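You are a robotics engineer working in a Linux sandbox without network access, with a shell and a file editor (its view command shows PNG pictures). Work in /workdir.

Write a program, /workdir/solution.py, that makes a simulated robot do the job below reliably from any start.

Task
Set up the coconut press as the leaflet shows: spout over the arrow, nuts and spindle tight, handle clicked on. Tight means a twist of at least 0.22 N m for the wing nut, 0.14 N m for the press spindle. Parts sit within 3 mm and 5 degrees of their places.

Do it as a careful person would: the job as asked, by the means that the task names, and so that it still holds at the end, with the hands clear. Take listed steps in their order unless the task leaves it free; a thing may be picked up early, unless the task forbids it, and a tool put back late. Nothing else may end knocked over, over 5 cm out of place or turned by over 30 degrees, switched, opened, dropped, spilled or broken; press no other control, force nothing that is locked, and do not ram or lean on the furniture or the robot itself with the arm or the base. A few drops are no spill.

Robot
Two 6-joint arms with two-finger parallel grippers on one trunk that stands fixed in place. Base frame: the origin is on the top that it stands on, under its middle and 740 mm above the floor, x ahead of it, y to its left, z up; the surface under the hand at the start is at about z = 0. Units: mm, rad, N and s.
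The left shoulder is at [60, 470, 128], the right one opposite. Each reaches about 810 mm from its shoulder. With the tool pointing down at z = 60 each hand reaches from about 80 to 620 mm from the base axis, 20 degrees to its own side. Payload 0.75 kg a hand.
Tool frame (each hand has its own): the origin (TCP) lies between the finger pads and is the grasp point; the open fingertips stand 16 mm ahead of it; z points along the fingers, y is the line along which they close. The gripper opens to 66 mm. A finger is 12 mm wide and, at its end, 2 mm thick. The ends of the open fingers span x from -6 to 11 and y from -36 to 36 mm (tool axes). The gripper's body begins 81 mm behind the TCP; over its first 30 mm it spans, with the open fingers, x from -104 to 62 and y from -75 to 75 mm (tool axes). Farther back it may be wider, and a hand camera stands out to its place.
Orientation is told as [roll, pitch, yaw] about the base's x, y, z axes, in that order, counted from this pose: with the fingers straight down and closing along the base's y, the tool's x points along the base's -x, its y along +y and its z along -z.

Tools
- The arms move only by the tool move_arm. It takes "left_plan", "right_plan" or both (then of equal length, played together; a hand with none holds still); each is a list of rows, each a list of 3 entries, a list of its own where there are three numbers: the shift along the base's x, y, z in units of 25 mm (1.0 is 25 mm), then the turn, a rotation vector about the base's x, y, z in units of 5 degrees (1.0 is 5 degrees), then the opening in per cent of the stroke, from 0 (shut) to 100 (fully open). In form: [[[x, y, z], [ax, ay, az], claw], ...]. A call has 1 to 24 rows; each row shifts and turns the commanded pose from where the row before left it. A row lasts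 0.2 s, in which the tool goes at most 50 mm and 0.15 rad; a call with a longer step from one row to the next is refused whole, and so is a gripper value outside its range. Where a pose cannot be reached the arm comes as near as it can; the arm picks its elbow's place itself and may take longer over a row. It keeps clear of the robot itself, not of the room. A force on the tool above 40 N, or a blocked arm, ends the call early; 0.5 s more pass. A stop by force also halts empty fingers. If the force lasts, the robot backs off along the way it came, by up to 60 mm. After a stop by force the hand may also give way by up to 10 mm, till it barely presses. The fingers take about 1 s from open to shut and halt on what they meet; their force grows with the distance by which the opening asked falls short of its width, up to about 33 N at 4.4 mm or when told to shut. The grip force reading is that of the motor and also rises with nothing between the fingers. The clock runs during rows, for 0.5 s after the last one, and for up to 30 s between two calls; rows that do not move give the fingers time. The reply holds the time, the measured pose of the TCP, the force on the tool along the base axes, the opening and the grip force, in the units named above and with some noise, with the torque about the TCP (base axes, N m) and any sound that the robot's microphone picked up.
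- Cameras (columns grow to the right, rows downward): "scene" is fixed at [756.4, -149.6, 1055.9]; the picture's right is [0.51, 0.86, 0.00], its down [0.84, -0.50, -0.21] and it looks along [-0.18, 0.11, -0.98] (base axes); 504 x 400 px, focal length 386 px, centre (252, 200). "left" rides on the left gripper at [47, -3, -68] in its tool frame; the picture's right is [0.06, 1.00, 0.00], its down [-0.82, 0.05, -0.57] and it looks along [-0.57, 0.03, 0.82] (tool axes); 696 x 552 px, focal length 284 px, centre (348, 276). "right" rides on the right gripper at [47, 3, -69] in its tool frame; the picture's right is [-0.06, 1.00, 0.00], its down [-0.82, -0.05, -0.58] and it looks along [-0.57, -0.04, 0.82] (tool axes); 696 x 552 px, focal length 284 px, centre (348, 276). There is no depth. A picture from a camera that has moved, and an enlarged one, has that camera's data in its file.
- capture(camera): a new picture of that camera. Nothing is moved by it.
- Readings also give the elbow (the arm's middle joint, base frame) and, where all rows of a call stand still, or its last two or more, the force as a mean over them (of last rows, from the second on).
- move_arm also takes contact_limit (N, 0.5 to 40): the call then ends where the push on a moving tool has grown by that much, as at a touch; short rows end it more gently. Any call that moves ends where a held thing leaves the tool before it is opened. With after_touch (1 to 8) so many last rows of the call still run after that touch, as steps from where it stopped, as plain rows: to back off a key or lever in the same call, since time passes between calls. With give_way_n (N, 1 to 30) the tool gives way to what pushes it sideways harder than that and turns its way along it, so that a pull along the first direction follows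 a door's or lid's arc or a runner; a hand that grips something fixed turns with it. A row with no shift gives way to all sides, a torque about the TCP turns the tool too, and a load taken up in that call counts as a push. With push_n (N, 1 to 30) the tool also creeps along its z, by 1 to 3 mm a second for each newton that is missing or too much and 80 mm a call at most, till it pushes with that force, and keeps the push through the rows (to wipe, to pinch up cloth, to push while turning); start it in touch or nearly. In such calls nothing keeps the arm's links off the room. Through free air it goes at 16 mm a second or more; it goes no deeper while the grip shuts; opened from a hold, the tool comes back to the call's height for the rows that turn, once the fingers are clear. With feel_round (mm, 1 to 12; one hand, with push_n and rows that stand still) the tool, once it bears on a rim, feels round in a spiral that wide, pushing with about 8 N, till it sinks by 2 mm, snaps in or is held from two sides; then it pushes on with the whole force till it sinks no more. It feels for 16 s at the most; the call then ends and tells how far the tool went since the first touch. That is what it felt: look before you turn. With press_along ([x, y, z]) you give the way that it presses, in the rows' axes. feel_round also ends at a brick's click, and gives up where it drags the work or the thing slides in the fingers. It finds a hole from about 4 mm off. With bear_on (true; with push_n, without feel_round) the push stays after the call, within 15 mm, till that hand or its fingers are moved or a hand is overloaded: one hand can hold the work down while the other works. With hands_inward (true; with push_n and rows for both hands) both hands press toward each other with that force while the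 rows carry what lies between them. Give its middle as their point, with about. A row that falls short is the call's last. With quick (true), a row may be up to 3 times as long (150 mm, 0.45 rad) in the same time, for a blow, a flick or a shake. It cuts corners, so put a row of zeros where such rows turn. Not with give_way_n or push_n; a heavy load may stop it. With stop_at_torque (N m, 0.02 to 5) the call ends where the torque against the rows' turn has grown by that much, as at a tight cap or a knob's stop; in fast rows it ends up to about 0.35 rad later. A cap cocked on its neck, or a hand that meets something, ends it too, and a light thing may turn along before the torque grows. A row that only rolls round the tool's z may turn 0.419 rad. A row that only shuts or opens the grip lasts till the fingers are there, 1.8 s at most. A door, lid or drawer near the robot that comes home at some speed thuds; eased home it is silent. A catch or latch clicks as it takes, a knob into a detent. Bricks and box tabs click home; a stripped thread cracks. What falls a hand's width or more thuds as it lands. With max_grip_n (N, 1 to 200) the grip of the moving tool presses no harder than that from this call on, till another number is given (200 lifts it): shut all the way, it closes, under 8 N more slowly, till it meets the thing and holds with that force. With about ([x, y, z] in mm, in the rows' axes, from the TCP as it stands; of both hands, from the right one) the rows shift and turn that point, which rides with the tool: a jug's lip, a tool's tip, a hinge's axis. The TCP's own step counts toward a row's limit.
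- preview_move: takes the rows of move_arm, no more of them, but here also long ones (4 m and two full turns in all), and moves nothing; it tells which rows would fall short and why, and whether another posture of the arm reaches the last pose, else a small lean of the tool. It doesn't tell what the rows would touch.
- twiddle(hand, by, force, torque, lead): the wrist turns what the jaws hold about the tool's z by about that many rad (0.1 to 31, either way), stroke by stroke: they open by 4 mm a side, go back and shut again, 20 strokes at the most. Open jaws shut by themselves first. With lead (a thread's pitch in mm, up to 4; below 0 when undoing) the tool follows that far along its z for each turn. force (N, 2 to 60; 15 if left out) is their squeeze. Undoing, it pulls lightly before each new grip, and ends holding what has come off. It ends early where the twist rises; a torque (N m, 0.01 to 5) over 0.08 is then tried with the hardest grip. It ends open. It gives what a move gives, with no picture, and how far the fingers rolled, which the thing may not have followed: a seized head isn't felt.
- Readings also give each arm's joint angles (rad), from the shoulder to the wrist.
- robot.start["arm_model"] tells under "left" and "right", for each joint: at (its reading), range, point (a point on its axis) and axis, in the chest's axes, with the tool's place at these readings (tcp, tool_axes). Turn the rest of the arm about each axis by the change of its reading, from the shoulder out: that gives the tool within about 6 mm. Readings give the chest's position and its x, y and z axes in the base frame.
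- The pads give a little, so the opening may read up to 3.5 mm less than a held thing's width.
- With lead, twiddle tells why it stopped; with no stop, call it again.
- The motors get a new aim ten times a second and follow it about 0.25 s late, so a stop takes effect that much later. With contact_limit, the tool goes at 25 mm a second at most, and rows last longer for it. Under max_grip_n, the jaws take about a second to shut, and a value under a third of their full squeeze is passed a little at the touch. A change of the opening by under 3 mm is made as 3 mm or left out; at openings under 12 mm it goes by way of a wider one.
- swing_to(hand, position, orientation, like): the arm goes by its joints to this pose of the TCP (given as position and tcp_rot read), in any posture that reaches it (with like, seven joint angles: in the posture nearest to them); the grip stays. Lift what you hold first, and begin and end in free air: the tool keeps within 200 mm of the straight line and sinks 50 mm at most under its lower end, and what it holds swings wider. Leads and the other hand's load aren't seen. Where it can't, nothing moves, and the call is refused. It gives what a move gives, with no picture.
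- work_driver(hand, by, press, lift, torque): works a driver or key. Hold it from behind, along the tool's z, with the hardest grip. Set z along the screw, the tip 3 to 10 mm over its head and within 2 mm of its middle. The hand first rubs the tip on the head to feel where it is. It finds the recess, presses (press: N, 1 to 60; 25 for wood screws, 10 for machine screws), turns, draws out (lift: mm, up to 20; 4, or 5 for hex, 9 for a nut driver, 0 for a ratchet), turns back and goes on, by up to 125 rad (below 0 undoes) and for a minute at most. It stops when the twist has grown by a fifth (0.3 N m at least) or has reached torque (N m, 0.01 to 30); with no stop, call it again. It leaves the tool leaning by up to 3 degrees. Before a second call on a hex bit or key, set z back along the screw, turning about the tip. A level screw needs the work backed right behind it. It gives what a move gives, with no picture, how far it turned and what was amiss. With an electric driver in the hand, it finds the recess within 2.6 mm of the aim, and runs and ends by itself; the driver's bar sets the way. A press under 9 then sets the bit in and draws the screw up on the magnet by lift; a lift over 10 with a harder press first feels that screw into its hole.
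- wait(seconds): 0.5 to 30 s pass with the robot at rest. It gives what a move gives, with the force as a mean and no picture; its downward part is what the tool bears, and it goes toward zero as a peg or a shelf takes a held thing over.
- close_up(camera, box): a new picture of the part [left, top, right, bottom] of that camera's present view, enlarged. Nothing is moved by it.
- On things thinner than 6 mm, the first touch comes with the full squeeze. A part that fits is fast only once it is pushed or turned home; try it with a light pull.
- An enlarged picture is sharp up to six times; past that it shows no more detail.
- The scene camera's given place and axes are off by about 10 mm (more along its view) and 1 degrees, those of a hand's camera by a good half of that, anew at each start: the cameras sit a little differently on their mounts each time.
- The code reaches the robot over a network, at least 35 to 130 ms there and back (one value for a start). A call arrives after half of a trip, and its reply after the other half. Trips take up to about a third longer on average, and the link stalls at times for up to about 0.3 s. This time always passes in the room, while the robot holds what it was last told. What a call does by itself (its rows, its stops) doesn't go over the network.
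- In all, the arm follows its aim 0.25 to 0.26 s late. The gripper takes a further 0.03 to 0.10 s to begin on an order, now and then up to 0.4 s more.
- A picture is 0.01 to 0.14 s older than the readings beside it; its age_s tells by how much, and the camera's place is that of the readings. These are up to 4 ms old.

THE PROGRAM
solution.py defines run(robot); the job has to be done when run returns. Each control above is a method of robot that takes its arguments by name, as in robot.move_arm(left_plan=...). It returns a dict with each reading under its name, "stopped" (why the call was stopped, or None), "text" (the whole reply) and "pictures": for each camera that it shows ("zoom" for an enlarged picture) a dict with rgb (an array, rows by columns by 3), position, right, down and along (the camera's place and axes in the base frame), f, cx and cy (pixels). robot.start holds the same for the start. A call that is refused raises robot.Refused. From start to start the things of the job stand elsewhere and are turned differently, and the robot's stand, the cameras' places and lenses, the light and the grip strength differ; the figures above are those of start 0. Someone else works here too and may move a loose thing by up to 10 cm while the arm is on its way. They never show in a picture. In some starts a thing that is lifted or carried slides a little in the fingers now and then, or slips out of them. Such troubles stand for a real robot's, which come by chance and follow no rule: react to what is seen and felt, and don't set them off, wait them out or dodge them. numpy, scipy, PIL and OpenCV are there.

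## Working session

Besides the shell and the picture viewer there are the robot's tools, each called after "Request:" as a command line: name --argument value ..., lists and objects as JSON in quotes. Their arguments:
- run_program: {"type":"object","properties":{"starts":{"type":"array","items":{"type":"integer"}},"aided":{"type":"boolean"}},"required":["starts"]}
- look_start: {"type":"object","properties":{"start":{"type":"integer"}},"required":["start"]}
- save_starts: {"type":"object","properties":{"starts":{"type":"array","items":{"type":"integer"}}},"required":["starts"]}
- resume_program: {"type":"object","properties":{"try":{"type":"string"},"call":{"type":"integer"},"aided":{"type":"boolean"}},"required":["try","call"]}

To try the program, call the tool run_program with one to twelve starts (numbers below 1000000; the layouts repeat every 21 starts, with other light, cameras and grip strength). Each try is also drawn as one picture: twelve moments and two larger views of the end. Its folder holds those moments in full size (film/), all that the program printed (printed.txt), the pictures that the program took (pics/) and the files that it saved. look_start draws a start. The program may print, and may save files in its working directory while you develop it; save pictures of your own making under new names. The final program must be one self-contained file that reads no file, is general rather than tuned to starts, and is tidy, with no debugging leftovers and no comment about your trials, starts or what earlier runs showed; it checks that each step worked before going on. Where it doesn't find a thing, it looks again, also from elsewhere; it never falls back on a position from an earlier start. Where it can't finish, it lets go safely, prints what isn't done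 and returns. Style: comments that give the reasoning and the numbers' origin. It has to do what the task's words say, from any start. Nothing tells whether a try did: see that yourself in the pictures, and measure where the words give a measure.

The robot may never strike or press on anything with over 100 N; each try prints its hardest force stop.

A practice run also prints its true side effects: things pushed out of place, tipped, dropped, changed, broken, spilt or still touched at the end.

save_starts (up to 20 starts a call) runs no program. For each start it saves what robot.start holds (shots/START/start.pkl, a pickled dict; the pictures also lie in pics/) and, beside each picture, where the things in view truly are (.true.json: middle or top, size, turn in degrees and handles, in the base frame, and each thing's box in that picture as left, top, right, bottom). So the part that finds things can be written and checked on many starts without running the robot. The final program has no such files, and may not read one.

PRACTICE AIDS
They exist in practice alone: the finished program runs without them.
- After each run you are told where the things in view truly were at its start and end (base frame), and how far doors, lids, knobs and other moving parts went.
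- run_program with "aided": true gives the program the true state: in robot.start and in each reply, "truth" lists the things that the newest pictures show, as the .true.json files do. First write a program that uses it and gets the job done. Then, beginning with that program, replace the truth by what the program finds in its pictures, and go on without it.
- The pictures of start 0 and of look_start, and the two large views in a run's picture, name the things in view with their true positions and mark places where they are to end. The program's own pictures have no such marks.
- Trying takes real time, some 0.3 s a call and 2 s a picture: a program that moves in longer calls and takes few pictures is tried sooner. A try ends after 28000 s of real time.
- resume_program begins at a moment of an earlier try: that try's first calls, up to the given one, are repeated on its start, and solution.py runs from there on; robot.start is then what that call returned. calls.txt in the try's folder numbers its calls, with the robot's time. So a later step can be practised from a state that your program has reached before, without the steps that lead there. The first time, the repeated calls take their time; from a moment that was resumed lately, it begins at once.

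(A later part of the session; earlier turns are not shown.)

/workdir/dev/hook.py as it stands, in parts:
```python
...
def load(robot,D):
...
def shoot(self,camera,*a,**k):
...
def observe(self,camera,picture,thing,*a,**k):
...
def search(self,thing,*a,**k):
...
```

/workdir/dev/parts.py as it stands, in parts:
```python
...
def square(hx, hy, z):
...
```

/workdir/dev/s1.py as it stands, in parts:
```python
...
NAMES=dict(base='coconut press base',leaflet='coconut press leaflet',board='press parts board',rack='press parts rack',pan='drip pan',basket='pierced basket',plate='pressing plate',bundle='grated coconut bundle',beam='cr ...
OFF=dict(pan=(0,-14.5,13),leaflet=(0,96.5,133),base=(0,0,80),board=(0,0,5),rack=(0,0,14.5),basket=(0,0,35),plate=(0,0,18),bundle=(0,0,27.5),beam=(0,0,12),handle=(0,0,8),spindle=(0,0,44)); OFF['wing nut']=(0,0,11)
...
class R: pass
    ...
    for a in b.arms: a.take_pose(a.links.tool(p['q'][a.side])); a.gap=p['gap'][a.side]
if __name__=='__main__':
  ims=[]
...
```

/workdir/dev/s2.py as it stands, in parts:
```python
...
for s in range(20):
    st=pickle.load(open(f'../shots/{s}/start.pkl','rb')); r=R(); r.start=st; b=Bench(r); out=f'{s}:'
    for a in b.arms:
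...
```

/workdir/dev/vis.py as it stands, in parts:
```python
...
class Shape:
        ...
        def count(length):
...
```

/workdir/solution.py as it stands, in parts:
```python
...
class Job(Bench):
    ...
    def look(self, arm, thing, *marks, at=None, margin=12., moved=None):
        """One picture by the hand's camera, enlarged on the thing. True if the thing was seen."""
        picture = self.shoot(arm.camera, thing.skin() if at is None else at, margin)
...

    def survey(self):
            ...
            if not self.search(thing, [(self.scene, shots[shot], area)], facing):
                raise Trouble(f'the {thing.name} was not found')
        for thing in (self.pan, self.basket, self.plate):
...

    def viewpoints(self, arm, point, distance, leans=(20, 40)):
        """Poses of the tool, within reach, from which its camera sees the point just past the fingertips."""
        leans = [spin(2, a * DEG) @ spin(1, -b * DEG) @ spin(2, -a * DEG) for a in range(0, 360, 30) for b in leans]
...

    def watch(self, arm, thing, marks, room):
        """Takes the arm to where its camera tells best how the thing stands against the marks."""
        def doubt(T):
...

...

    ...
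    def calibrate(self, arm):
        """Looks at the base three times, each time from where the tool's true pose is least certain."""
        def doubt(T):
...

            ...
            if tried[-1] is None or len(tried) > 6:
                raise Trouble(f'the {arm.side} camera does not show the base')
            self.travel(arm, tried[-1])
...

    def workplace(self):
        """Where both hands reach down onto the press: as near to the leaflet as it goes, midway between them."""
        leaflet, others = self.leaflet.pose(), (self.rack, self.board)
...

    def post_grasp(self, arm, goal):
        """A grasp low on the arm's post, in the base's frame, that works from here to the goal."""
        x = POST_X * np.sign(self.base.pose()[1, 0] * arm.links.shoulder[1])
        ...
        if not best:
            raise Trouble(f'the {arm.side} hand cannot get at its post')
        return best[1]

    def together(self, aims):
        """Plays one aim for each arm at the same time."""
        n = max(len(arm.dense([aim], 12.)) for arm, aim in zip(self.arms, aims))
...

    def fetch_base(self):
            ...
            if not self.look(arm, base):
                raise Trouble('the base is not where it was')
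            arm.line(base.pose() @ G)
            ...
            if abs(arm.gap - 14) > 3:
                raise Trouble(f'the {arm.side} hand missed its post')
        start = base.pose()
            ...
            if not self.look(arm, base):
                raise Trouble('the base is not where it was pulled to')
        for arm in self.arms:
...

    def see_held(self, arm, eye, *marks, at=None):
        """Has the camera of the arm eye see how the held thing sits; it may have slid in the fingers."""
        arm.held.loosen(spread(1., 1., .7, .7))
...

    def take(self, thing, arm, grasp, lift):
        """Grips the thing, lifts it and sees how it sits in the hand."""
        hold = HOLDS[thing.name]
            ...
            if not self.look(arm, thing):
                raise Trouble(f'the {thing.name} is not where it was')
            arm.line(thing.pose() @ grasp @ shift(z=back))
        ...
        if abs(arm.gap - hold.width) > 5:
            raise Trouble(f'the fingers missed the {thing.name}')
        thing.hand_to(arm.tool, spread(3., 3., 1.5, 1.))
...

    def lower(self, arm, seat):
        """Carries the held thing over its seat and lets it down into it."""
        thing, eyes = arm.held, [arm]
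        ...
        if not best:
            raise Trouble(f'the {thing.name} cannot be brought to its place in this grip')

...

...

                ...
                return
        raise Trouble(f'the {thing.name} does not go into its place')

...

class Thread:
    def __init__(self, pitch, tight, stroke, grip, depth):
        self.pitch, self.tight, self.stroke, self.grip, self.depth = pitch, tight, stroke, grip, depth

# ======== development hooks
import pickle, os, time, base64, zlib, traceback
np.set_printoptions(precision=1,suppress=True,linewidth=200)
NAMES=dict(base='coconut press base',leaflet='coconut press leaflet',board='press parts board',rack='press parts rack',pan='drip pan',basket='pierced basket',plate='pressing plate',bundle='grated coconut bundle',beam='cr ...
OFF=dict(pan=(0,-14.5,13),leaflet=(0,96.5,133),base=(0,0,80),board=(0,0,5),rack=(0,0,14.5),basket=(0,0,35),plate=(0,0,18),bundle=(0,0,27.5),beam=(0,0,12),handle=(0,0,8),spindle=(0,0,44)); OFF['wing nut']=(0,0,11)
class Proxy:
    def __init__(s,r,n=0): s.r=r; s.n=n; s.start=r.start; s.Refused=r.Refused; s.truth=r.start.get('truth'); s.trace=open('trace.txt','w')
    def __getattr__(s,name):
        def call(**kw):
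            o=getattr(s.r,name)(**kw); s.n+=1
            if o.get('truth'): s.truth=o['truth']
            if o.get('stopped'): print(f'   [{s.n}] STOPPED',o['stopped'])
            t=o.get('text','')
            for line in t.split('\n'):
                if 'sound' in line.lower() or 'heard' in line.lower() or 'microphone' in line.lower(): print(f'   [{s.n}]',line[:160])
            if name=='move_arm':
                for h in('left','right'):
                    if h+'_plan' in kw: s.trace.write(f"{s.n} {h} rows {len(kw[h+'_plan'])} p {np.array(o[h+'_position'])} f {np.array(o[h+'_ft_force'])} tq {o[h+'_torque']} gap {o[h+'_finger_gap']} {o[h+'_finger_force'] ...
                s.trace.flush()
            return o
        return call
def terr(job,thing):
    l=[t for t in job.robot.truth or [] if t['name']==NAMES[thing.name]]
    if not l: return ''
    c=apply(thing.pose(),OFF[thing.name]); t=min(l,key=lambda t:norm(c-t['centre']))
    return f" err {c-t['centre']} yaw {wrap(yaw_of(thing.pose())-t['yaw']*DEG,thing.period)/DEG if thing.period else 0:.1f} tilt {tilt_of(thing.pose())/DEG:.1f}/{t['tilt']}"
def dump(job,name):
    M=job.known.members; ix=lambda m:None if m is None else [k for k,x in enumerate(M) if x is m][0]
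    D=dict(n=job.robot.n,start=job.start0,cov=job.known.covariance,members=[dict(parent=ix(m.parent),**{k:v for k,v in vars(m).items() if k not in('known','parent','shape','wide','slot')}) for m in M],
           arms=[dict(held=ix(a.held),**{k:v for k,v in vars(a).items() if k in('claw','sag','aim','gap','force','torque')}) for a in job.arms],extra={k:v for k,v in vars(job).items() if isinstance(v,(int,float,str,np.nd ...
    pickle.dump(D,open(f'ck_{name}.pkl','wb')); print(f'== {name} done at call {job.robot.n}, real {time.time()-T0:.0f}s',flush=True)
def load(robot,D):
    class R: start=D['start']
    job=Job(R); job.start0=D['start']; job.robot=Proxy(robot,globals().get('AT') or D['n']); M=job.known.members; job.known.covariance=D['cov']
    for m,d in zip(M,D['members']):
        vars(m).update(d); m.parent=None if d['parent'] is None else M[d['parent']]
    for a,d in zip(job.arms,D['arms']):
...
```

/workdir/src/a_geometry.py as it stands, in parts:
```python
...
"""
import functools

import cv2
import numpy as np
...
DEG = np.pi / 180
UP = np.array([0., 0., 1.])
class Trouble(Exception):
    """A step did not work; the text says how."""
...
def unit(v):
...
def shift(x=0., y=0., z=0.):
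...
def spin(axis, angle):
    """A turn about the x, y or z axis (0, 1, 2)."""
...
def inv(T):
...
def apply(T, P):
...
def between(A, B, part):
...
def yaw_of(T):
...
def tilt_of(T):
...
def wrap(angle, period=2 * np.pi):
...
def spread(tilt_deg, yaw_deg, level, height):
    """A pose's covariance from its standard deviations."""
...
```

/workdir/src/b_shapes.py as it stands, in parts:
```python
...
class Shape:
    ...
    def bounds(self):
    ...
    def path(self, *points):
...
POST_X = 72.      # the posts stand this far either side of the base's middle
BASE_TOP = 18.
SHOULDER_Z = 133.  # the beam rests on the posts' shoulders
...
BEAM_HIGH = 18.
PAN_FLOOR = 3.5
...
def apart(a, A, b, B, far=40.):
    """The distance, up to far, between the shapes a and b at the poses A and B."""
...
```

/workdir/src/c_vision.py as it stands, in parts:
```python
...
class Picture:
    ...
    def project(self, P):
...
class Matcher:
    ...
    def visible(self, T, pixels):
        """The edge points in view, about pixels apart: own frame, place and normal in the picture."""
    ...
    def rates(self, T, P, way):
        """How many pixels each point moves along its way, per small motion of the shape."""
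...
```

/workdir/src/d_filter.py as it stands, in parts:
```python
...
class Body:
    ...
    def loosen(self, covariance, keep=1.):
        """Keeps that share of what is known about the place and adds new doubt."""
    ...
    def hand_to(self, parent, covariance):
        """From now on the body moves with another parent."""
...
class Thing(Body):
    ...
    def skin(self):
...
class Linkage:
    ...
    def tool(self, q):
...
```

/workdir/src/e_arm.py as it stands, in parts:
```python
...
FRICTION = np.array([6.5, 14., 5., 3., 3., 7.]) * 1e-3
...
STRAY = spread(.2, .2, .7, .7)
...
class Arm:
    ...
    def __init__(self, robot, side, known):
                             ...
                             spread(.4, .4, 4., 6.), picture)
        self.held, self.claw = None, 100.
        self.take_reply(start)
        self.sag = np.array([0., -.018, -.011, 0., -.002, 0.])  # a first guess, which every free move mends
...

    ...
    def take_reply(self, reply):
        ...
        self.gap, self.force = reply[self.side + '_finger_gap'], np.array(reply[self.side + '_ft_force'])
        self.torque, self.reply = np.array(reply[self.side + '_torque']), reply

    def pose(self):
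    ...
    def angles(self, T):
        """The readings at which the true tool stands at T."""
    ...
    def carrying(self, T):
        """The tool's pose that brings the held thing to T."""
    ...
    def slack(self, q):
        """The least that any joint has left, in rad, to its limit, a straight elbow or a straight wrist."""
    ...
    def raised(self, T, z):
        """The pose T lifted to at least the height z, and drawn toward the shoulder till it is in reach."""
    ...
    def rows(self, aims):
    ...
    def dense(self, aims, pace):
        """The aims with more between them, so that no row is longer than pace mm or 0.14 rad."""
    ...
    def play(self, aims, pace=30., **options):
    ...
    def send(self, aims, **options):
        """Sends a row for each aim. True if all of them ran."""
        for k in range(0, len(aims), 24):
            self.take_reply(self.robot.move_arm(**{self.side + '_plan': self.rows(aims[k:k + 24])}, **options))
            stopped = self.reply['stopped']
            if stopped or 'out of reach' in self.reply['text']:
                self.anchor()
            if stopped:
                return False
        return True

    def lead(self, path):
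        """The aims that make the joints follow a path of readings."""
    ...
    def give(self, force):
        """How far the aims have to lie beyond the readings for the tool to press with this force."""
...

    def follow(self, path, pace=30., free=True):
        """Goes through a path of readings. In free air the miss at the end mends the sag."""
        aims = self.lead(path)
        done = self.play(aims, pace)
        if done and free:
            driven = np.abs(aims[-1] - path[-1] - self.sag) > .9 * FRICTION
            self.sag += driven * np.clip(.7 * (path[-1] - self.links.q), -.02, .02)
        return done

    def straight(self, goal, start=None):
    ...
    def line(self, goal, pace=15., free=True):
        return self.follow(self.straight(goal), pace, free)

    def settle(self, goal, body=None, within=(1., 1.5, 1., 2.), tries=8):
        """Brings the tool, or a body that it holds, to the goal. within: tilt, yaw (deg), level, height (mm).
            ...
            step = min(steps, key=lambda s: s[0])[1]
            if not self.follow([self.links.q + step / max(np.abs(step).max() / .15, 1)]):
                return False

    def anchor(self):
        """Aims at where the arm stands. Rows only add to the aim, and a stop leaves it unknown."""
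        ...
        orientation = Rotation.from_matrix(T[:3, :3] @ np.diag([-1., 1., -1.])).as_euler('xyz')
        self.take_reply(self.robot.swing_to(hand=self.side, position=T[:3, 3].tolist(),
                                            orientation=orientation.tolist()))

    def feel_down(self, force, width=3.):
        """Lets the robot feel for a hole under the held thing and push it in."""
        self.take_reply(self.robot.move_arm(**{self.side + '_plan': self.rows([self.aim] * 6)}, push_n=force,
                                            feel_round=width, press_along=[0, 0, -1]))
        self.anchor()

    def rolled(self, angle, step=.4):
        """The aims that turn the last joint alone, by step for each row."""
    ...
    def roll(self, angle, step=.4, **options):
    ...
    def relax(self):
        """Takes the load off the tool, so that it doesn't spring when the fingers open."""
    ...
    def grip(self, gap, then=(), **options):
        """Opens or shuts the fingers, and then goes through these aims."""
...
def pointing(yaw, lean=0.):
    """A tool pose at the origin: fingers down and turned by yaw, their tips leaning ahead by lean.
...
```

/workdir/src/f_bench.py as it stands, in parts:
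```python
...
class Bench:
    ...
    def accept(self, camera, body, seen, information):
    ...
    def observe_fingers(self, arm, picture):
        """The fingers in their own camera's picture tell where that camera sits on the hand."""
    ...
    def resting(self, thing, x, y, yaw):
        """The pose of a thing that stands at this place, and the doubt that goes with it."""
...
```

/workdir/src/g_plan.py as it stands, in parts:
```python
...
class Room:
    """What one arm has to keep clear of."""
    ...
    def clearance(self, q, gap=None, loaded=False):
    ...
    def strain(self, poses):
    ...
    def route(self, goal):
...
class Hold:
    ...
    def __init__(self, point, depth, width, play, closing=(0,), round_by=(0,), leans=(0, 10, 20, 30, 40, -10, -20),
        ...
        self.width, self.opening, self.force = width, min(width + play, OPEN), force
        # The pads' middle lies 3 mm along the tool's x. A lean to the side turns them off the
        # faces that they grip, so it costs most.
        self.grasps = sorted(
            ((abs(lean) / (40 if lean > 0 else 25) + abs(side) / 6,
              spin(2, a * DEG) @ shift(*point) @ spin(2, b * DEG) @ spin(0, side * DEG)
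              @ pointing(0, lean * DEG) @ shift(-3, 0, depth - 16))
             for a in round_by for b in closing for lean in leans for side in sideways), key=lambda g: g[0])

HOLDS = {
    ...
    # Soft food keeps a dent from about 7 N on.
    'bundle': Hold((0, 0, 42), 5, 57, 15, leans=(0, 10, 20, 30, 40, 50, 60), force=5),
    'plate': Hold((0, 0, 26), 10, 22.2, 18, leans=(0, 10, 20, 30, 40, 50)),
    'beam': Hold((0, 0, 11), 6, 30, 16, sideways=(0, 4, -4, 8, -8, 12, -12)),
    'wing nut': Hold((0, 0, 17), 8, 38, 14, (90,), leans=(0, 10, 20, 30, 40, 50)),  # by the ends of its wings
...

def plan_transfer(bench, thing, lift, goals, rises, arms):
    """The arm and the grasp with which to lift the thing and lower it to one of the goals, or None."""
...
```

```bash
cd /workdir && cp -r src tmp/src_v1 && python - <<'E'
s=open('src/e_arm.py').read()
s=s.replace("""        self.held, self.claw = None, 100.
""","""        self.held, self.claw, self.sounds = None, 100., ''
""")
s=s.replace("""        self.torque, self.reply = np.array(reply[self.side + '_torque']), reply
""","""        self.twist = -np.array(reply[self.side + '_torque']) @ self.links.tool(self.links.q)[:3, 2]
        self.stopped = reply.get('stopped')
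        self.sounds += str(reply.get('heard', ''))
""")
s=s.replace("""            self.take_reply(self.robot.move_arm(**{self.side + '_plan': self.rows(aims[k:k + 24])}, **options))
            stopped = self.reply['stopped']
            if stopped or 'out of reach' in self.reply['text']:
                self.anchor()
            if stopped:
                return False
        return True
""","""            reply = self.robot.move_arm(**{self.side + '_plan': self.rows(aims[k:k + 24])}, **options)
            self.take_reply(reply)
            if self.stopped or 'out of reach' in reply['text'] or 'push_n' in options:
                self.anchor()
            if self.stopped:
                return False
        return True
""")
s=s.replace("""        self.take_reply(self.robot.swing_to(hand=self.side, position=T[:3, 3].tolist(),
                                            orientation=orientation.tolist()))

    def feel_down(self, force, width=3.):
        \"\"\"Lets the robot feel for a hole under the held thing and push it in.\"\"\"
        self.take_reply(self.robot.move_arm(**{self.side + '_plan': self.rows([self.aim] * 6)}, push_n=force,
                                            feel_round=width, press_along=[0, 0, -1]))
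        self.anchor()
""","""        try:
            reply = self.robot.swing_to(hand=self.side, position=T[:3, 3].tolist(), orientation=orientation.tolist())
            self.take_reply(reply | {'stopped': self.stopped})
        except self.robot.Refused:
            self.aim = self.links.q.copy()  # what the robot says it aims at after a stop

    def press(self, force, rows, **options):
        \"\"\"Has the robot press straight down for so many rows.\"\"\"
        self.send([self.aim] * rows, push_n=force, press_along=[0, 0, -1], **options)
""")
s=s.replace("""    def follow(self, path, pace=30., free=True):
        \"\"\"Goes through a path of readings. In free air the miss at the end mends the sag.\"\"\"
        aims = self.lead(path)
        done = self.play(aims, pace)
        if done and free:
            driven = np.abs(aims[-1] - path[-1] - self.sag) > .9 * FRICTION
            self.sag += driven * np.clip(.7 * (path[-1] - self.links.q), -.02, .02)
        return done
""","""    def follow(self, path, pace=30., free=True):
        \"\"\"Goes through a path of readings. In free air the miss at the end mends the sag.\"\"\"
        aims = self.lead(path)
        if not self.play(aims, pace):
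            raise Trouble(f'the {self.side} arm was {self.stopped}')
        if free:
            driven = np.abs(aims[-1] - path[-1] - self.sag) > .9 * FRICTION
            self.sag += driven * np.clip(.7 * (path[-1] - self.links.q), -.02, .02)
""")
s=s.replace("""        return self.follow(self.straight(goal), pace, free)""","""        self.follow(self.straight(goal), pace, free)""")
s=s.replace("""            if not self.follow([self.links.q + step / max(np.abs(step).max() / .15, 1)]):
                return False
""","""            self.follow([self.links.q + step / max(np.abs(step).max() / .15, 1)])
""")
open('src/e_arm.py','w').write(s)

s=open('src/g_plan.py').read()
s=s.replace("""        # The pads' middle lies 3 mm along the tool's x. A lean to the side turns them off the
        # faces that they grip, so it costs most.
        self.grasps = sorted(
            ((abs(lean) / (40 if lean > 0 else 25) + abs(side) / 6,
              spin(2, a * DEG) @ shift(*point) @ spin(2, b * DEG) @ spin(0, side * DEG)
              @ pointing(0, lean * DEG) @ shift(-3, 0, depth - 16))
""","""        # The pads' middle lies 3 mm along the tool's x. A lean to the side turns them off the
        # faces that they grip, so it costs most; the lower finger then keeps its height.
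        self.grasps = sorted(
            ((abs(lean) / (40 if lean > 0 else 25) + abs(side) / 6,
              spin(2, a * DEG) @ shift(*point) @ shift(z=width / 3 * abs(side * DEG)) @ spin(2, b * DEG)
              @ spin(0, side * DEG) @ pointing(0, lean * DEG) @ shift(-3, 0, depth - 16))
""")
s=s.replace("Hold((0, 0, 42), 5, 57, 15,","Hold((0, 0, 45), 5, 57, 15,")
s=s.replace("sideways=(0, 4, -4, 8, -8, 12, -12))","sideways=(0, 4, -4, 8, -8, 12, -12, 16, -16))")
i=s.index('def plan_transfer')
s=s[:i]+'''class Thread:
    """pitch in mm, tight in N m. The fingers grip at the height grip, depth mm behind their ends."""

    def __init__(self, pitch, tight, stroke, grip, depth):
        self.pitch, self.tight, self.stroke, self.grip, self.depth = pitch, tight, stroke, grip, depth


class Seat:
    """A thing's place, in the frame of the first of the marks: the things that show where it is.

    Heights count from the final one. mouth: where the thing enters. rise: where it is clear of the
    posts. release: where the fingers let go. within: the tilt, yaw (deg) and offset (mm) that still
    enter. way: 'slide' it in, 'feel' for the hole, or 'drop' it the last bit.
    """

    def __init__(self, marks, place, period, mouth, rise, within, release=0., way='slide', thread=None):
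        self.marks, self.place, self.period, self.mouth, self.rise = marks, place, period, mouth, rise
        self.within, self.release, self.way, self.thread = (*within, 1.5), release, way, thread
        self.parent = marks[0] if marks else None

    def pose(self):
        return self.parent.pose() @ self.place if self.parent else self.place

    def goals(self):
        return [self.pose() @ S for S in twins(self.period)]

    def miss(self, thing):
        """How the thing stands against its place: tilt and yaw (deg), offset of its middle and height (mm)."""
        T = inv(self.pose()) @ thing.pose()
        middle = apply(T, (0, 0, thing.shape.bounds[1][2] / 2))
        return tilt_of(T) / DEG, wrap(yaw_of(T), self.period) / DEG if self.period else 0., norm(middle[:2]), T[2, 3]


def lift_of(thing):
    """How far a thing is lifted straight; the spindle stands 24 mm deep in the rack."""
    return 35 if thing.name == 'spindle' else 20


def plan_transfer(bench, thing, start, seat):
    """The arm and the grasp with which to take the thing from the pose start to the seat, or None."""
    hold, limit, plan = HOLDS[thing.name], np.inf, None
    for arm in bench.arms:
        here, there = Room(bench, arm, {thing: start}, alone=True), Room(bench, arm, {thing: None}, alone=True)
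        for cost, G in hold.grasps:
            if cost >= limit:
                break
            takes = [(cost, lifted(start @ S @ G, 0, lift_of(thing)), S @ G) for S in twins(thing.period)]
            puts = [(0., lifted(goal @ G, seat.release, seat.rise), None) for goal in seat.goals()]
            least = min(there.strain(poses) for _, poses, _ in puts)
            take = least < np.inf and here.best(takes, hold.opening, limit - least)
            put = take and there.best(puts, hold.width + 10, limit - take[0])
            if put:
                limit, plan = take[0] + put[0], (arm, take[1])
    return plan


def free_places(bench, thing, near):
    """Seats on the table, the board or the rack with room all round the thing, the nearest first."""
    if thing is bench.spindle:  # it would not stand on its nose
        yield Seat([bench.rack], shift(60, 60, 5), 0, 24, 35, (1., 10., .6))
        return
    others = [t for t in bench.things if t.found and t is not thing]
    grid = [(x, y) for x in range(300, 541, 40) for y in range(-440, 441, 40)]
    for x, y in sorted(grid, key=lambda spot: norm(spot - near)):
        T = bench.resting(thing, x, y, np.pi / 2)[0]
        on = [slab for slab in (bench.board, bench.rack)
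              if (np.abs(apply(inv(slab.pose()) @ T, thing.shape.skin)[:, :2]) < (125, 145)).all()]
        if all(apart(thing.shape, T, t.shape, t.pose()) > (15 if t in (bench.board, bench.rack) else 30)
               for t in others if t not in on):
            yield Seat([], T, thing.period, 0, 25, (2., 10., 4.))


def plan_stopover(bench, thing, seat):
    """Where no single grip serves both ends: a place on the way, with the arm and the grasp to get there."""
    near = (thing.pose()[:2, 3] + 2 * seat.pose()[:2, 3]) / 3
    for place in itertools.islice(free_places(bench, thing, near), 25):
        plan = plan_transfer(bench, thing, thing.pose(), place)
        if plan and plan_transfer(bench, thing, place.pose(), seat):
            return place, plan
    raise Trouble(f'the {thing.name} is out of reach')
'''
open('src/g_plan.py','w').write(s)
s=open('src/a_geometry.py').read()
s=s.replace("import functools\n","import functools\nimport itertools\n")
open('src/a_geometry.py','w').write(s)
E
cat > src/h_job.py <<'E'


# ---------------------------------------------------------------- moving and finding

# Areas of the table as (x0, x1, y0, y1); the scene camera takes one enlarged picture of each.
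RIGHT, MIDDLE, LEFT = (310, 730, -510, -80), (230, 720, -200, 220), (370, 730, 90, 500)
TABLE = [(x, x + 320, y, y + 400) for x in (150, 470) for y in (-600, -200, 200)]


def corners(area):
    return np.array([(x, y, z) for x in area[:2] for y in area[2:] for z in (0, 60)], float)


class Looker(Bench):
    """Takes the cameras to where they see."""

    def other(self, arm):
        return self.right if arm is self.left else self.left

    def nearest(self, point):
        return min(self.arms, key=lambda arm: norm(point - arm.links.shoulder))

    def travel(self, arm, goal):
        for leg in Room(self, arm).route(goal):
            if np.abs(leg[-1] - arm.links.q).max() > .01:
                arm.follow(leg, 25. if arm.held else 40.)

    def parking(self, arm):
        """In front of the shoulder, where the arm hides little from the scene camera."""
        return shift(300, 500 * np.sign(arm.links.shoulder[1]), 260) @ pointing(0)

    def park(self, *arms):
        for arm in arms:
            if norm((arm.pose() - self.parking(arm))[:3, 3]) > 40:
                self.travel(arm, self.parking(arm))

    def look(self, arm, thing, *marks, at=None, margin=12., least=.35, moved=None):
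        """One picture by the hand's camera, enlarged on the thing. True if the thing was seen."""
        picture = self.shoot(arm.camera, thing.skin() if at is None else at, margin)
        seen = self.observe(arm.camera, picture, thing, least, moved)
        for mark in marks:
            self.observe(arm.camera, picture, mark, least=.5)
        return seen

    def viewpoints(self, arm, point, distance, leans=(20, 40)):
        """Poses of the tool, within reach, from which its camera sees the point just past the fingertips."""
        leans = [spin(2, a * DEG) @ spin(1, -b * DEG) @ spin(2, -a * DEG) for a in range(0, 360, 30) for b in leans]
        turns = [R @ pointing(roll * DEG) for R in [np.eye(4), *leans] for roll in range(0, 360, 45)]
        poses = [shift(*point - apply(R @ arm.camera.place, distance * unit((0, -.35, 1)))) @ R for R in turns]
        return [T for T in poses if arm.slack(arm.angles(T)) > .15]

    def go_to_any(self, arm, poses, room=25):
        """Takes the arm to the first of the poses that has room and a free way. False if there is none."""
        around = Room(self, arm)
        for T in itertools.islice((T for T in poses if around.clearance(arm.angles(T)) > room), 6):
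            try:
                around.route(T)
            except Trouble:
                continue
            self.travel(arm, T)
            return True
        return False

    def watch(self, arm, thing, marks):
        """Takes the arm to where its camera tells best how the thing stands against the marks."""
        def doubt(T):
            saved = self.known.covariance.copy(), arm.links.q
            arm.links.q = arm.angles(T)
            arm.tool.loosen(STRAY, keep=0.)
            thing.loosen(spread(2., 2., 3., 3.))
            for body in (thing, *marks):
                matcher, seen = self.matcher(arm.camera, arm.camera.wide, body), inv(arm.camera.pose()) @ body.pose()
                points, _, normal = matcher.visible(seen, 4)
                J = matcher.rates(seen, points, normal)
                self.accept(arm.camera, body, seen, J.T @ J / 4)
            total = np.trace(self.known.doubt(thing, marks[0])[3:, 3:])
            self.known.covariance, arm.links.q = saved
            return total

        room = Room(self, arm)
        poses = self.viewpoints(arm, thing.pose()[:3, 3], 220, (20, 40, 60))
        return self.go_to_any(arm, sorted((T for T in poses if room.clearance(arm.angles(T)) > 25), key=doubt))

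    def overview(self, points):
        """A picture of these points from above by the nearer hand: (camera, picture), or None."""
        arm = self.nearest(points.mean(0))
        self.park(self.other(arm))
        poses = self.viewpoints(arm, points.mean(0), 350)
        if self.go_to_any(arm, sorted(poses, key=lambda T: -(T @ arm.camera.place)[2, 3])):
            return arm.camera, self.shoot(arm.camera, points)
        return None

    def find(self, thing):
        """Looks for a thing round its last place, then all over the table, then with the hands' cameras."""
        x, y = thing.pose()[:2, 3]
        near = (x - 130, x + 130, y - 130, y + 130)
        self.park(*self.arms)
        for areas in ([near], TABLE):
            if self.search(thing, [(self.scene, self.shoot(self.scene, corners(area)), area) for area in areas]):
                return
        for area in [near, *TABLE]:
            view = self.overview(corners(area))
            if view and self.search(thing, [(*view, area)], least=.5):
                return
        raise Trouble(f'the {thing.name} was not found')

    def survey(self):
        """Finds the things with the scene camera, first where they are laid out for the job."""
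        for arm in self.arms:
            arm.anchor()
            arm.follow([arm.angles(self.parking(arm))], 45.)
        shots = {area: self.shoot(self.scene, corners(area)) for area in (RIGHT, MIDDLE, LEFT)}
        for thing, shot, area in ((self.base, MIDDLE, (430, 640, -100, 180)), (self.rack, LEFT, (480, 620, 200, 410)),
                                  (self.board, RIGHT, (480, 620, -400, -190)),
                                  (self.leaflet, MIDDLE, (220, 360, -80, 130))):
            if not self.search(thing, [(self.scene, shots[shot], area)], (np.pi / 2, .4)):
                self.find(thing)
        for thing in (self.pan, self.basket, self.plate):
            self.search(thing, [(self.scene, shots[RIGHT], RIGHT)])
        for thing in (self.beam, self.handle, self.spindle, *self.nuts):
            self.search(thing, [(self.scene, shots[LEFT], LEFT)], least=.3)
        self.search(self.bundle, [(self.scene, shots[area], area) for area in (RIGHT, MIDDLE)])

    def calibrate(self, arm):
        """Looks at the base three times, each time from where the tool's true pose is least certain."""
        def doubt(T):
            here, arm.links.q = arm.links.q, arm.angles(T)
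            total = np.trace(self.known.doubt(arm.tool, self.base)[3:, 3:])
            arm.links.q = here
            return total

        if not self.base.found:
            self.find(self.base)
        tried, seen = [], 0
        while seen < 3:
            poses = sorted(self.viewpoints(arm, apply(self.base.pose(), (0, 0, 50)), 280), key=doubt, reverse=True)
            # Before the first look the hand may be 25 mm from where it is read.
            poses = (T for T in poses if all(norm((T - U)[:3, 3]) > 40 for U in tried))
            if len(tried) > seen + 2 or not self.go_to_any(arm, poses, room=34):
                self.base.found = False
                raise Trouble(f'the {arm.side} camera does not show the base')
            tried.append(arm.pose())
            picture = self.shoot(arm.camera)
            seen += self.observe_fingers(arm, picture) and self.observe(arm.camera, picture, self.base, least=.5)
        self.park(arm)

    def arrow_turn(self):
        """0 or a half turn: on which of the base's long sides the brass arrow shows on the green paint."""
        patch = [(x, y, BASE_TOP) for x in range(-2, 3) for y in range(-65, -59)]
        for by_hand in (False, True):
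            view = self.overview(self.base.skin()) if by_hand else (
                self.scene, self.shoot(self.scene, self.base.skin(), 15))
            if view and self.observe(*view, self.base):
                camera, picture = view
                seen = inv(camera.pose()) @ self.base.pose()
                spots = [picture.project(apply(seen @ spin(2, turn), patch)) for turn in (0, np.pi)]
                red = [cv2.remap(picture.log, *uv.T[:, None].astype(np.float32), cv2.INTER_LINEAR)[0].mean(0)
                       @ (1, -1, 0) for uv in spots]
                if abs(red[0] - red[1]) > .3:
                    return np.pi * np.argmax(red)
        raise Trouble('the arrow on the base was not found')


# ---------------------------------------------------------------- handling

class Handler(Looker):
    """Picks things up and puts them down."""

    def see_held(self, arm, eye, *marks, at=None):
        """Has the camera of the arm eye see how the held thing sits; it may have slid in the fingers."""
        arm.held.loosen(spread(1., 1., .7, .7))
        return self.look(eye, arm.held, *marks, at=at, margin=20 if eye is arm else 40, moved=spread(6., 6., 4., 4.))

    def check_held(self, arm, *marks, at=None):
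        if arm.gap < HOLDS[arm.held.name].width - 5 or not self.see_held(arm, arm, *marks, at=at):
            raise Trouble(f'the {arm.held.name} is not in the hand as it was')

    def take(self, thing, arm, grasp):
        """Grips the thing, lifts it and sees how it sits in the hand."""
        hold = HOLDS[thing.name]
        self.park(self.other(arm))
        arm.grip(hold.opening, max_grip_n=200)
        self.travel(arm, thing.pose() @ grasp @ shift(z=-55))
        thing.loosen(spread(4. if tilt_of(thing.pose()) > DEG else .5, 6., 3., 1.))
        # Someone may move it while the hand comes, so it gets a second look from close by.
        for back in (-25, 0):
            if not self.look(arm, thing, least=.42, moved=spread(2., 10., 8., 1.)):
                thing.found = False
                raise Trouble(f'the {thing.name} is not where it was')
            arm.line(thing.pose() @ grasp @ shift(z=back))
            arm.settle(thing.pose() @ grasp @ shift(z=back), within=(2., 2., 1.2, 1.5))
        arm.grip(0, max_grip_n=hold.force)
        if abs(arm.gap - hold.width) > 5:
            thing.found = False
            raise Trouble(f'the fingers missed the {thing.name}')
        thing.hand_to(arm.tool, spread(3., 3., 1.5, 1.))
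        arm.held = thing
        arm.line(shift(z=lift_of(thing)) @ arm.pose(), 8., free=False)
        self.check_held(arm)

    def way_in(self, arm, seat):
        """The turn about its axis with which the held thing best goes into the seat, or None."""
        choices = [(0., lifted(arm.carrying(seat.pose() @ S), seat.release, seat.rise), S) for S in twins(seat.period)]
        best = Room(self, arm).best(choices, arm.gap)
        return best and best[1]

    def lower(self, arm, seat):
        """Carries the held thing over its seat and lets it down into it."""
        thing, turn, watcher = arm.held, self.way_in(arm, seat), None
        if turn is None:
            raise Trouble(f'the {thing.name} cannot be brought to its place in this grip')

        def over(z):
            return seat.pose() @ turn @ shift(z=z)

        def height():
            return seat.miss(thing)[3]

        def look():
            both = np.vstack([thing.skin(), apply(over(0), thing.shape.skin)])
            self.check_held(arm, *seat.marks, at=both)
            if watcher:
                self.see_held(arm, watcher, *seat.marks, at=both)

        def slide():
            """Short steps, so that the soft arm presses with a few N only where the thing stands on a rim."""
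            end = seat.release - 1.5
            for z in [*np.arange(seat.mouth - 6, end + 3, -12), end]:
                arm.line(arm.carrying(over(z)), 3., free=False)
                if height() > max(z, seat.release) + 4:
                    return False
            look()
            arm.relax()
            return height() < seat.release + 2

        def feel():
            for _ in range(4):  # the beam finds its studs one at a time
                before = height()
                arm.press(6 if thing is self.beam else 4, 6, feel_round=3)
                look()
                if height() < seat.release + (.8 if seat.thread else 2):
                    return True
                if height() > before - 1:
                    break
            return False

        def drop():
            """The fingers don't fit in beside it, so it is centred where they still clear the rim."""
            arm.line(arm.carrying(over(seat.release + 4)), 5.)
            for _ in range(4):
                look()
                if arm.settle(over(seat.release), thing, seat.within, tries=0):
                    break
                arm.settle(over(seat.release), thing, seat.within)
            return seat.miss(thing)[2] < 2

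        self.travel(arm, arm.carrying(over(seat.rise)))
        look()
        arm.line(arm.carrying(over(seat.mouth + 10)), 10.)
        for attempt in range(5):
            # The beam hides the studs from the camera of the hand that holds it.
            if seat.marks and attempt == (0 if thing is self.beam else 2):
                watcher = self.other(arm) if self.watch(self.other(arm), thing, seat.marks) else None
            arm.settle(over(seat.mouth + 6), thing, (1., seat.within[1], 1.5, 2.))
            look()
            arm.settle(over(seat.mouth + 3), thing, seat.within)
            way = 'feel' if seat.way == 'slide' and attempt % 2 else seat.way
            if {'slide': slide, 'feel': feel, 'drop': drop}[way]():
                break
        else:
            raise Trouble(f'the {thing.name} does not go into its place')
        # The pan has to face the arrow, and the handle has 6 degrees of play on its square.
        for _ in range(3):
            if seat.marks and abs(seat.miss(thing)[1]) > 2:
                arm.settle(thing.pose() @ spin(2, -seat.miss(thing)[1] * DEG), thing, (3., 1., 2., 3.), tries=2)
                look()

    def let_go(self, arm, seat):
        thing = arm.held
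        arm.grip(HOLDS[thing.name].opening, max_grip_n=200)
        thing.hand_to(seat.parent, spread(2., 2., 1., 1.5))
        arm.held = None
        if seat.way == 'drop':
            thing.place = thing.place @ shift(z=-seat.release)
            thing.loosen(spread(2., 0, 2., 1.))
        self.back_off(arm)

    def back_off(self, arm):
        arm.line(arm.raised(arm.pose() @ shift(z=-45), 0))

    def recover(self):
        """After a mishap: puts down what a hand still holds and takes both hands away."""
        for arm in sorted(self.arms, key=lambda arm: arm.held is not None):
            thing = arm.held
            arm.anchor()
            if thing:
                arm.line(arm.raised(arm.pose(), arm.pose()[2, 3] + 30), 8., free=False)
                thing.loosen(spread(10., 10., 5., 5.))
                if arm.gap > .3 and self.see_held(arm, arm):
                    self.set_down(arm)
                else:
                    thing.hand_to(None, np.zeros((6, 6)))
                    thing.found, arm.held = False, None
            elif norm((arm.pose() - self.parking(arm))[:3, 3]) > 40:
                arm.grip(arm.gap + 12, max_grip_n=200)
                self.back_off(arm)
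            self.park(arm)

    def set_down(self, arm):
        for place in itertools.islice(free_places(self, arm.held, arm.pose()[:2, 3]), 40):
            if self.way_in(arm, place) is not None:
                self.lower(arm, place)
                return self.let_go(arm, place)
        raise Trouble(f'there is no place to put down the {arm.held.name}')

    def bring(self, thing, seat):
        """Brings the thing into its seat, if need be by way of a new grip. Gives the arm that did it."""
        plan = plan_transfer(self, thing, thing.pose(), seat)
        if not plan:
            place, (arm, grasp) = plan_stopover(self, thing, seat)
            self.take(thing, arm, grasp)
            self.lower(arm, place)
            self.let_go(arm, place)
            return self.bring(thing, seat)
        arm, grasp = plan
        self.take(thing, arm, grasp)
        self.lower(arm, seat)
        self.let_go(arm, seat)
        return arm
E
cat > src/i_press.py <<'E'


# ---------------------------------------------------------------- the press

# The pitches were counted in close-ups. A wing nut looks the same after half a turn, the
# spindle's square after a quarter, so each stroke ends as the last one began.
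NUT_THREAD = Thread(1.25, .22, np.pi, 17, 8)
SPINDLE_THREAD = Thread(3., .14, np.pi / 2, 66, 10)


class Job(Handler):
    def workplace(self):
        """Where both hands reach down onto the press: as near to the leaflet as it goes, midway between them."""
        leaflet = self.leaflet.pose()
        others = [thing for thing in self.things if thing.found and thing not in (self.base, self.leaflet)]
        places = []
        for y in range(-40, 60, 5):
            T = leaflet @ shift((y - leaflet[1, 3]) / leaflet[1, 0], -80)
            T = shift(*T[:2, 3]) @ spin(2, yaw_of(self.base.pose()) + wrap(yaw_of(T) - yaw_of(self.base.pose()), np.pi))
            room = min(apart(self.base.shape, T, thing.shape, thing.pose()) for thing in others)
            places.append((abs(y - 10) + 10 * max(10 - room, 0), T))
        return min(places, key=lambda place: place[0])[1]

    def post_grasp(self, arm, goal):
        """A grasp low on the arm's post, in the base's frame, that works from here to the goal."""
        x = POST_X * np.sign(self.base.pose()[1, 0] * arm.links.shoulder[1])
        here, there = Room(self, arm), Room(self, arm, {self.base: goal})
        grasps = [((z - 45) / 30 + abs(lean - 45) / 40, shift(x, 0, z) @ pointing(yaw * DEG, lean * DEG) @ shift(-3))
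                  for z in (45, 55, 65, 75, 85) for lean in (20, 30, 40, 50, 60) for yaw in range(0, 360, 15)]
        choices = [(cost + there.strain([goal @ G]), [self.base.pose() @ G @ shift(z=z) for z in (0, -30, -60)], G)
                   for cost, G in grasps]
        choices = [c for c in choices if c[0] < np.inf and there.clearance(arm.angles(goal @ c[2]), 40) > 7]
        best = here.best(choices, 40)
        if not best:
            raise Trouble(f'the {arm.side} hand cannot get at its post')
        return best[1]

    def together(self, aims):
        """Plays one aim for each arm at the same time."""
        n = max(len(arm.dense([aim], 12.)) for arm, aim in zip(self.arms, aims))
        reply = self.robot.move_arm(**{arm.side + '_plan': arm.rows(np.linspace(arm.aim, aim, n + 1)[1:])
                                       for arm, aim in zip(self.arms, aims)})
        for arm in self.arms:
            arm.take_reply(reply)
        if reply['stopped']:
            raise Trouble(f"the arms were {reply['stopped']}")

    def slide_base(self, goal):
        """Each hand pulls at its post, the harder the farther it is behind."""
        start = self.base.pose()
        grasps = [inv(start) @ arm.pose() for arm in self.arms]
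        n = 1 + int(norm((goal - start)[:3, 3]) / 15)
        pulls = [5 * unit((goal - start)[:3, 3]) for _ in self.arms]  # it slides at about 15 N in all
        for k in range(1, n + 4):
            wanted = [between(start, goal, min(k / n, 1)) @ G for G in grasps]
            self.together([arm.lead([arm.angles(T)])[0] + arm.give(pull)
                           for arm, T, pull in zip(self.arms, wanted, pulls)])
            behind = np.array([(T - arm.pose())[:3, 3] * (1, 1, 0) for arm, T in zip(self.arms, wanted)])
            # The posts keep their distance, so an error in it must not make the arms fight.
            across = unit((wanted[0] - wanted[1])[:3, 3] * (1, 1, 0))
            behind -= np.outer((behind - behind.mean(0)) @ across, across)
            if k >= n and max(norm(behind, axis=1)) < 4:
                break
            for pull, way in zip(pulls, behind):
                pull += np.clip(.15 * way, -2, 2)
        self.together([arm.links.q + arm.sag for arm in self.arms])
        left, right = (apply(arm.pose() @ inv(G), (G[0, 3], 0, 0)) for arm, G in zip(self.arms, grasps))
        across = (left - right) * np.sign(grasps[0][0, 3])
        self.base.put(None, shift(*(left + right)[:2] / 2) @ spin(2, np.arctan2(across[1], across[0])),
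                      spread(.05, 3., 5., .1))

    def fetch_base(self):
        """Slides the base to where the hands can work on it from above."""
        base = self.base
        if not base.found:
            self.find(base)
        goal = self.workplace()
        if norm((goal - base.pose())[:3, 3]) < 12:
            return
        grasps = [self.post_grasp(arm, goal) for arm in self.arms]
        try:
            for arm, G in zip(self.arms, grasps):
                arm.grip(40)
                self.travel(arm, base.pose() @ G @ shift(z=-60))
            for arm, G in zip(self.arms, grasps):
                if not self.look(arm, base):
                    raise Trouble('the base is not where it was')
                arm.line(base.pose() @ G)
                arm.settle(base.pose() @ G, within=(2., 2., 1.5, 3.))
            for arm in self.arms:
                arm.grip(0)
                if abs(arm.gap - 14) > 3:
                    raise Trouble(f'the {arm.side} hand missed its post')
            self.slide_base(goal)
            for arm in self.arms:
                arm.grip(40)
                arm.line(arm.pose() @ shift(z=-60))
            if not any([self.look(arm, base) for arm in self.arms]):
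                raise Trouble('the base is not where it was pulled to')
        except Trouble:
            base.found = False
            raise
        self.park(*self.arms)

    def upright(self, arm, thing, z, depth, stroke=0.):
        """The most upright tool pose on the thing's axis that the arm reaches, closing along its x.

        The height z lies depth mm behind the fingers' ends, and the wrist is rolled back for a stroke.
        """
        point = apply(thing.pose(), (0, 0, z))
        away = spin(2, np.arctan2(*(point - arm.links.shoulder)[1::-1]))
        for lean in np.arange(0, 30) * DEG:
            poses = [shift(*point) @ away @ spin(1, -lean) @ inv(away) @ pointing(yaw_of(thing.pose() @ S) + np.pi / 2)
                     @ shift(z=depth - 16) for S in twins(thing.period)]
            T = min(poses, key=lambda T: (arm.angles(T)[5] + stroke / 2 + .3) % (2 * np.pi))
            if arm.slack(arm.angles(T)) > .08:
                return T
        raise Trouble(f'the {arm.side} hand cannot get over the {thing.name}')

    def see_seated(self, arm, thing, seat, doubt):
        thing.loosen(doubt)
        if not self.look(arm, thing, *seat.marks, margin=25, moved=spread(4., 15., 3., 3.)):
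            thing.found = False
            raise Trouble(f'the {thing.name} is not where it was put')

    def stroke(self, arm, thread, drags):
        """Rolls the wrist through one stroke. True if the twist grew to tight on the way.

        The reading holds the wrist's friction, so that of the free strokes (drags) is taken off,
        and 0.07 N m are added for what it wanders.
        """
        end = thread.stroke / 2
        while arm.links.q[5] < end - .05:
            if arm.roll(end - arm.aim[5], .25, stop_at_torque=.6 * thread.tight):
                drags.append(arm.twist)
                break
            for _ in range(8):
                arm.roll(.05)
                if arm.twist - np.median(drags or [.1]) > thread.tight + .07:
                    arm.relax()
                    return True
        return False

    def screw(self, thing, seat):
        """Turns the thing down, stroke by stroke, till it is tight on its seat."""
        thread, width, drags = seat.thread, HOLDS[thing.name].width, []
        arm = self.nearest(thing.pose()[:3, 3])
        self.park(self.other(arm))
        arm.grip(width + 9, max_grip_n=200)
        self.travel(arm, arm.raised(self.upright(arm, thing, thread.grip, thread.depth, thread.stroke) @ shift(z=-30), 0))
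        arm.anchor()
        tight = False
        for stroke in range(int(seat.release / thread.pitch * 2 * np.pi / thread.stroke) + 8):
            if stroke < 2 or stroke % 4 == 0 or tight:
                self.see_seated(arm, thing, seat, spread(1., 4., .5, 1.))
                if tight and seat.miss(thing)[3] < 2:  # any higher it only bound in the fingers
                    arm.grip(width + 12)
                    return self.back_off(arm)
            T = self.upright(arm, thing, thread.grip, thread.depth, thread.stroke)
            if stroke == 0 or tight:
                arm.line(T, 8.)
            arm.settle(T, within=(1.5, 3., 1.2, 1.5))
            arm.grip(width - 8)
            if abs(arm.gap - width) > 4:
                raise Trouble(f'the fingers missed the {thing.name}')
            if seat.miss(thing)[3] > seat.release - 1:  # a light push starts the thread
                arm.play([arm.links.q + arm.sag + arm.give(-4 * UP)])
            start = arm.links.q[5]
            tight = self.stroke(arm, thread, drags)
            turned = arm.links.q[5] - start
            thing.place = thing.place @ spin(2, -turned) @ shift(z=-thread.pitch * turned / (2 * np.pi))
            arm.grip(width + 9, then=() if tight else arm.rolled(-thread.stroke))
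        raise Trouble(f'the {thing.name} does not come tight')

    def click(self, thing, seat):
        """Presses the handle home with a fingertip either side of the square, till the snap is heard."""
        def fast():
            sounds = self.left.sounds, self.right.sounds
            return sum(s.count('snap') - s.count('pop') for s in sounds) > 0

        arm = self.nearest(thing.pose()[:3, 3])
        if not fast():
            self.park(self.other(arm))
            arm.grip(18)
            self.travel(arm, arm.raised(self.upright(arm, thing, 16, 0) @ shift(z=-25), 0))
            self.see_seated(arm, thing, seat, spread(1., 2., .5, 1.))
            T = self.upright(arm, thing, 20, 0) @ shift(-4)
            arm.line(T, 8.)
            arm.settle(T, within=(2., 3., 1., 1.5))
            for force in (20, 25, 30):  # push fits take up to 25 N
                if not fast():
                    arm.press(force, 24)
            self.back_off(arm)
        if not fast():
            raise Trouble('the handle did not click')

    def sits(self, thing, seat):
        """Whether the thing is in its seat, with a margin on the task's 3 mm and 5 degrees.

        What is screwed or clicked on only has to stand on its thread or square.
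        """
        tilt, yaw, offset, height = seat.miss(thing)
        if seat.thread or thing is self.handle:
            return tilt < 8 and abs(yaw) < 4 and offset < 3 and -4 < height < seat.release + 2.5
        return tilt < 3 and abs(yaw) < 3.5 and offset < 2.5 and abs(height) < 2

    def mount(self, thing, seat):
        if not thing.found:
            self.find(thing)
        if not self.sits(thing, seat):
            arm = self.bring(thing, seat)
            self.see_seated(arm, thing, seat, spread(0, 0, 0, 0))
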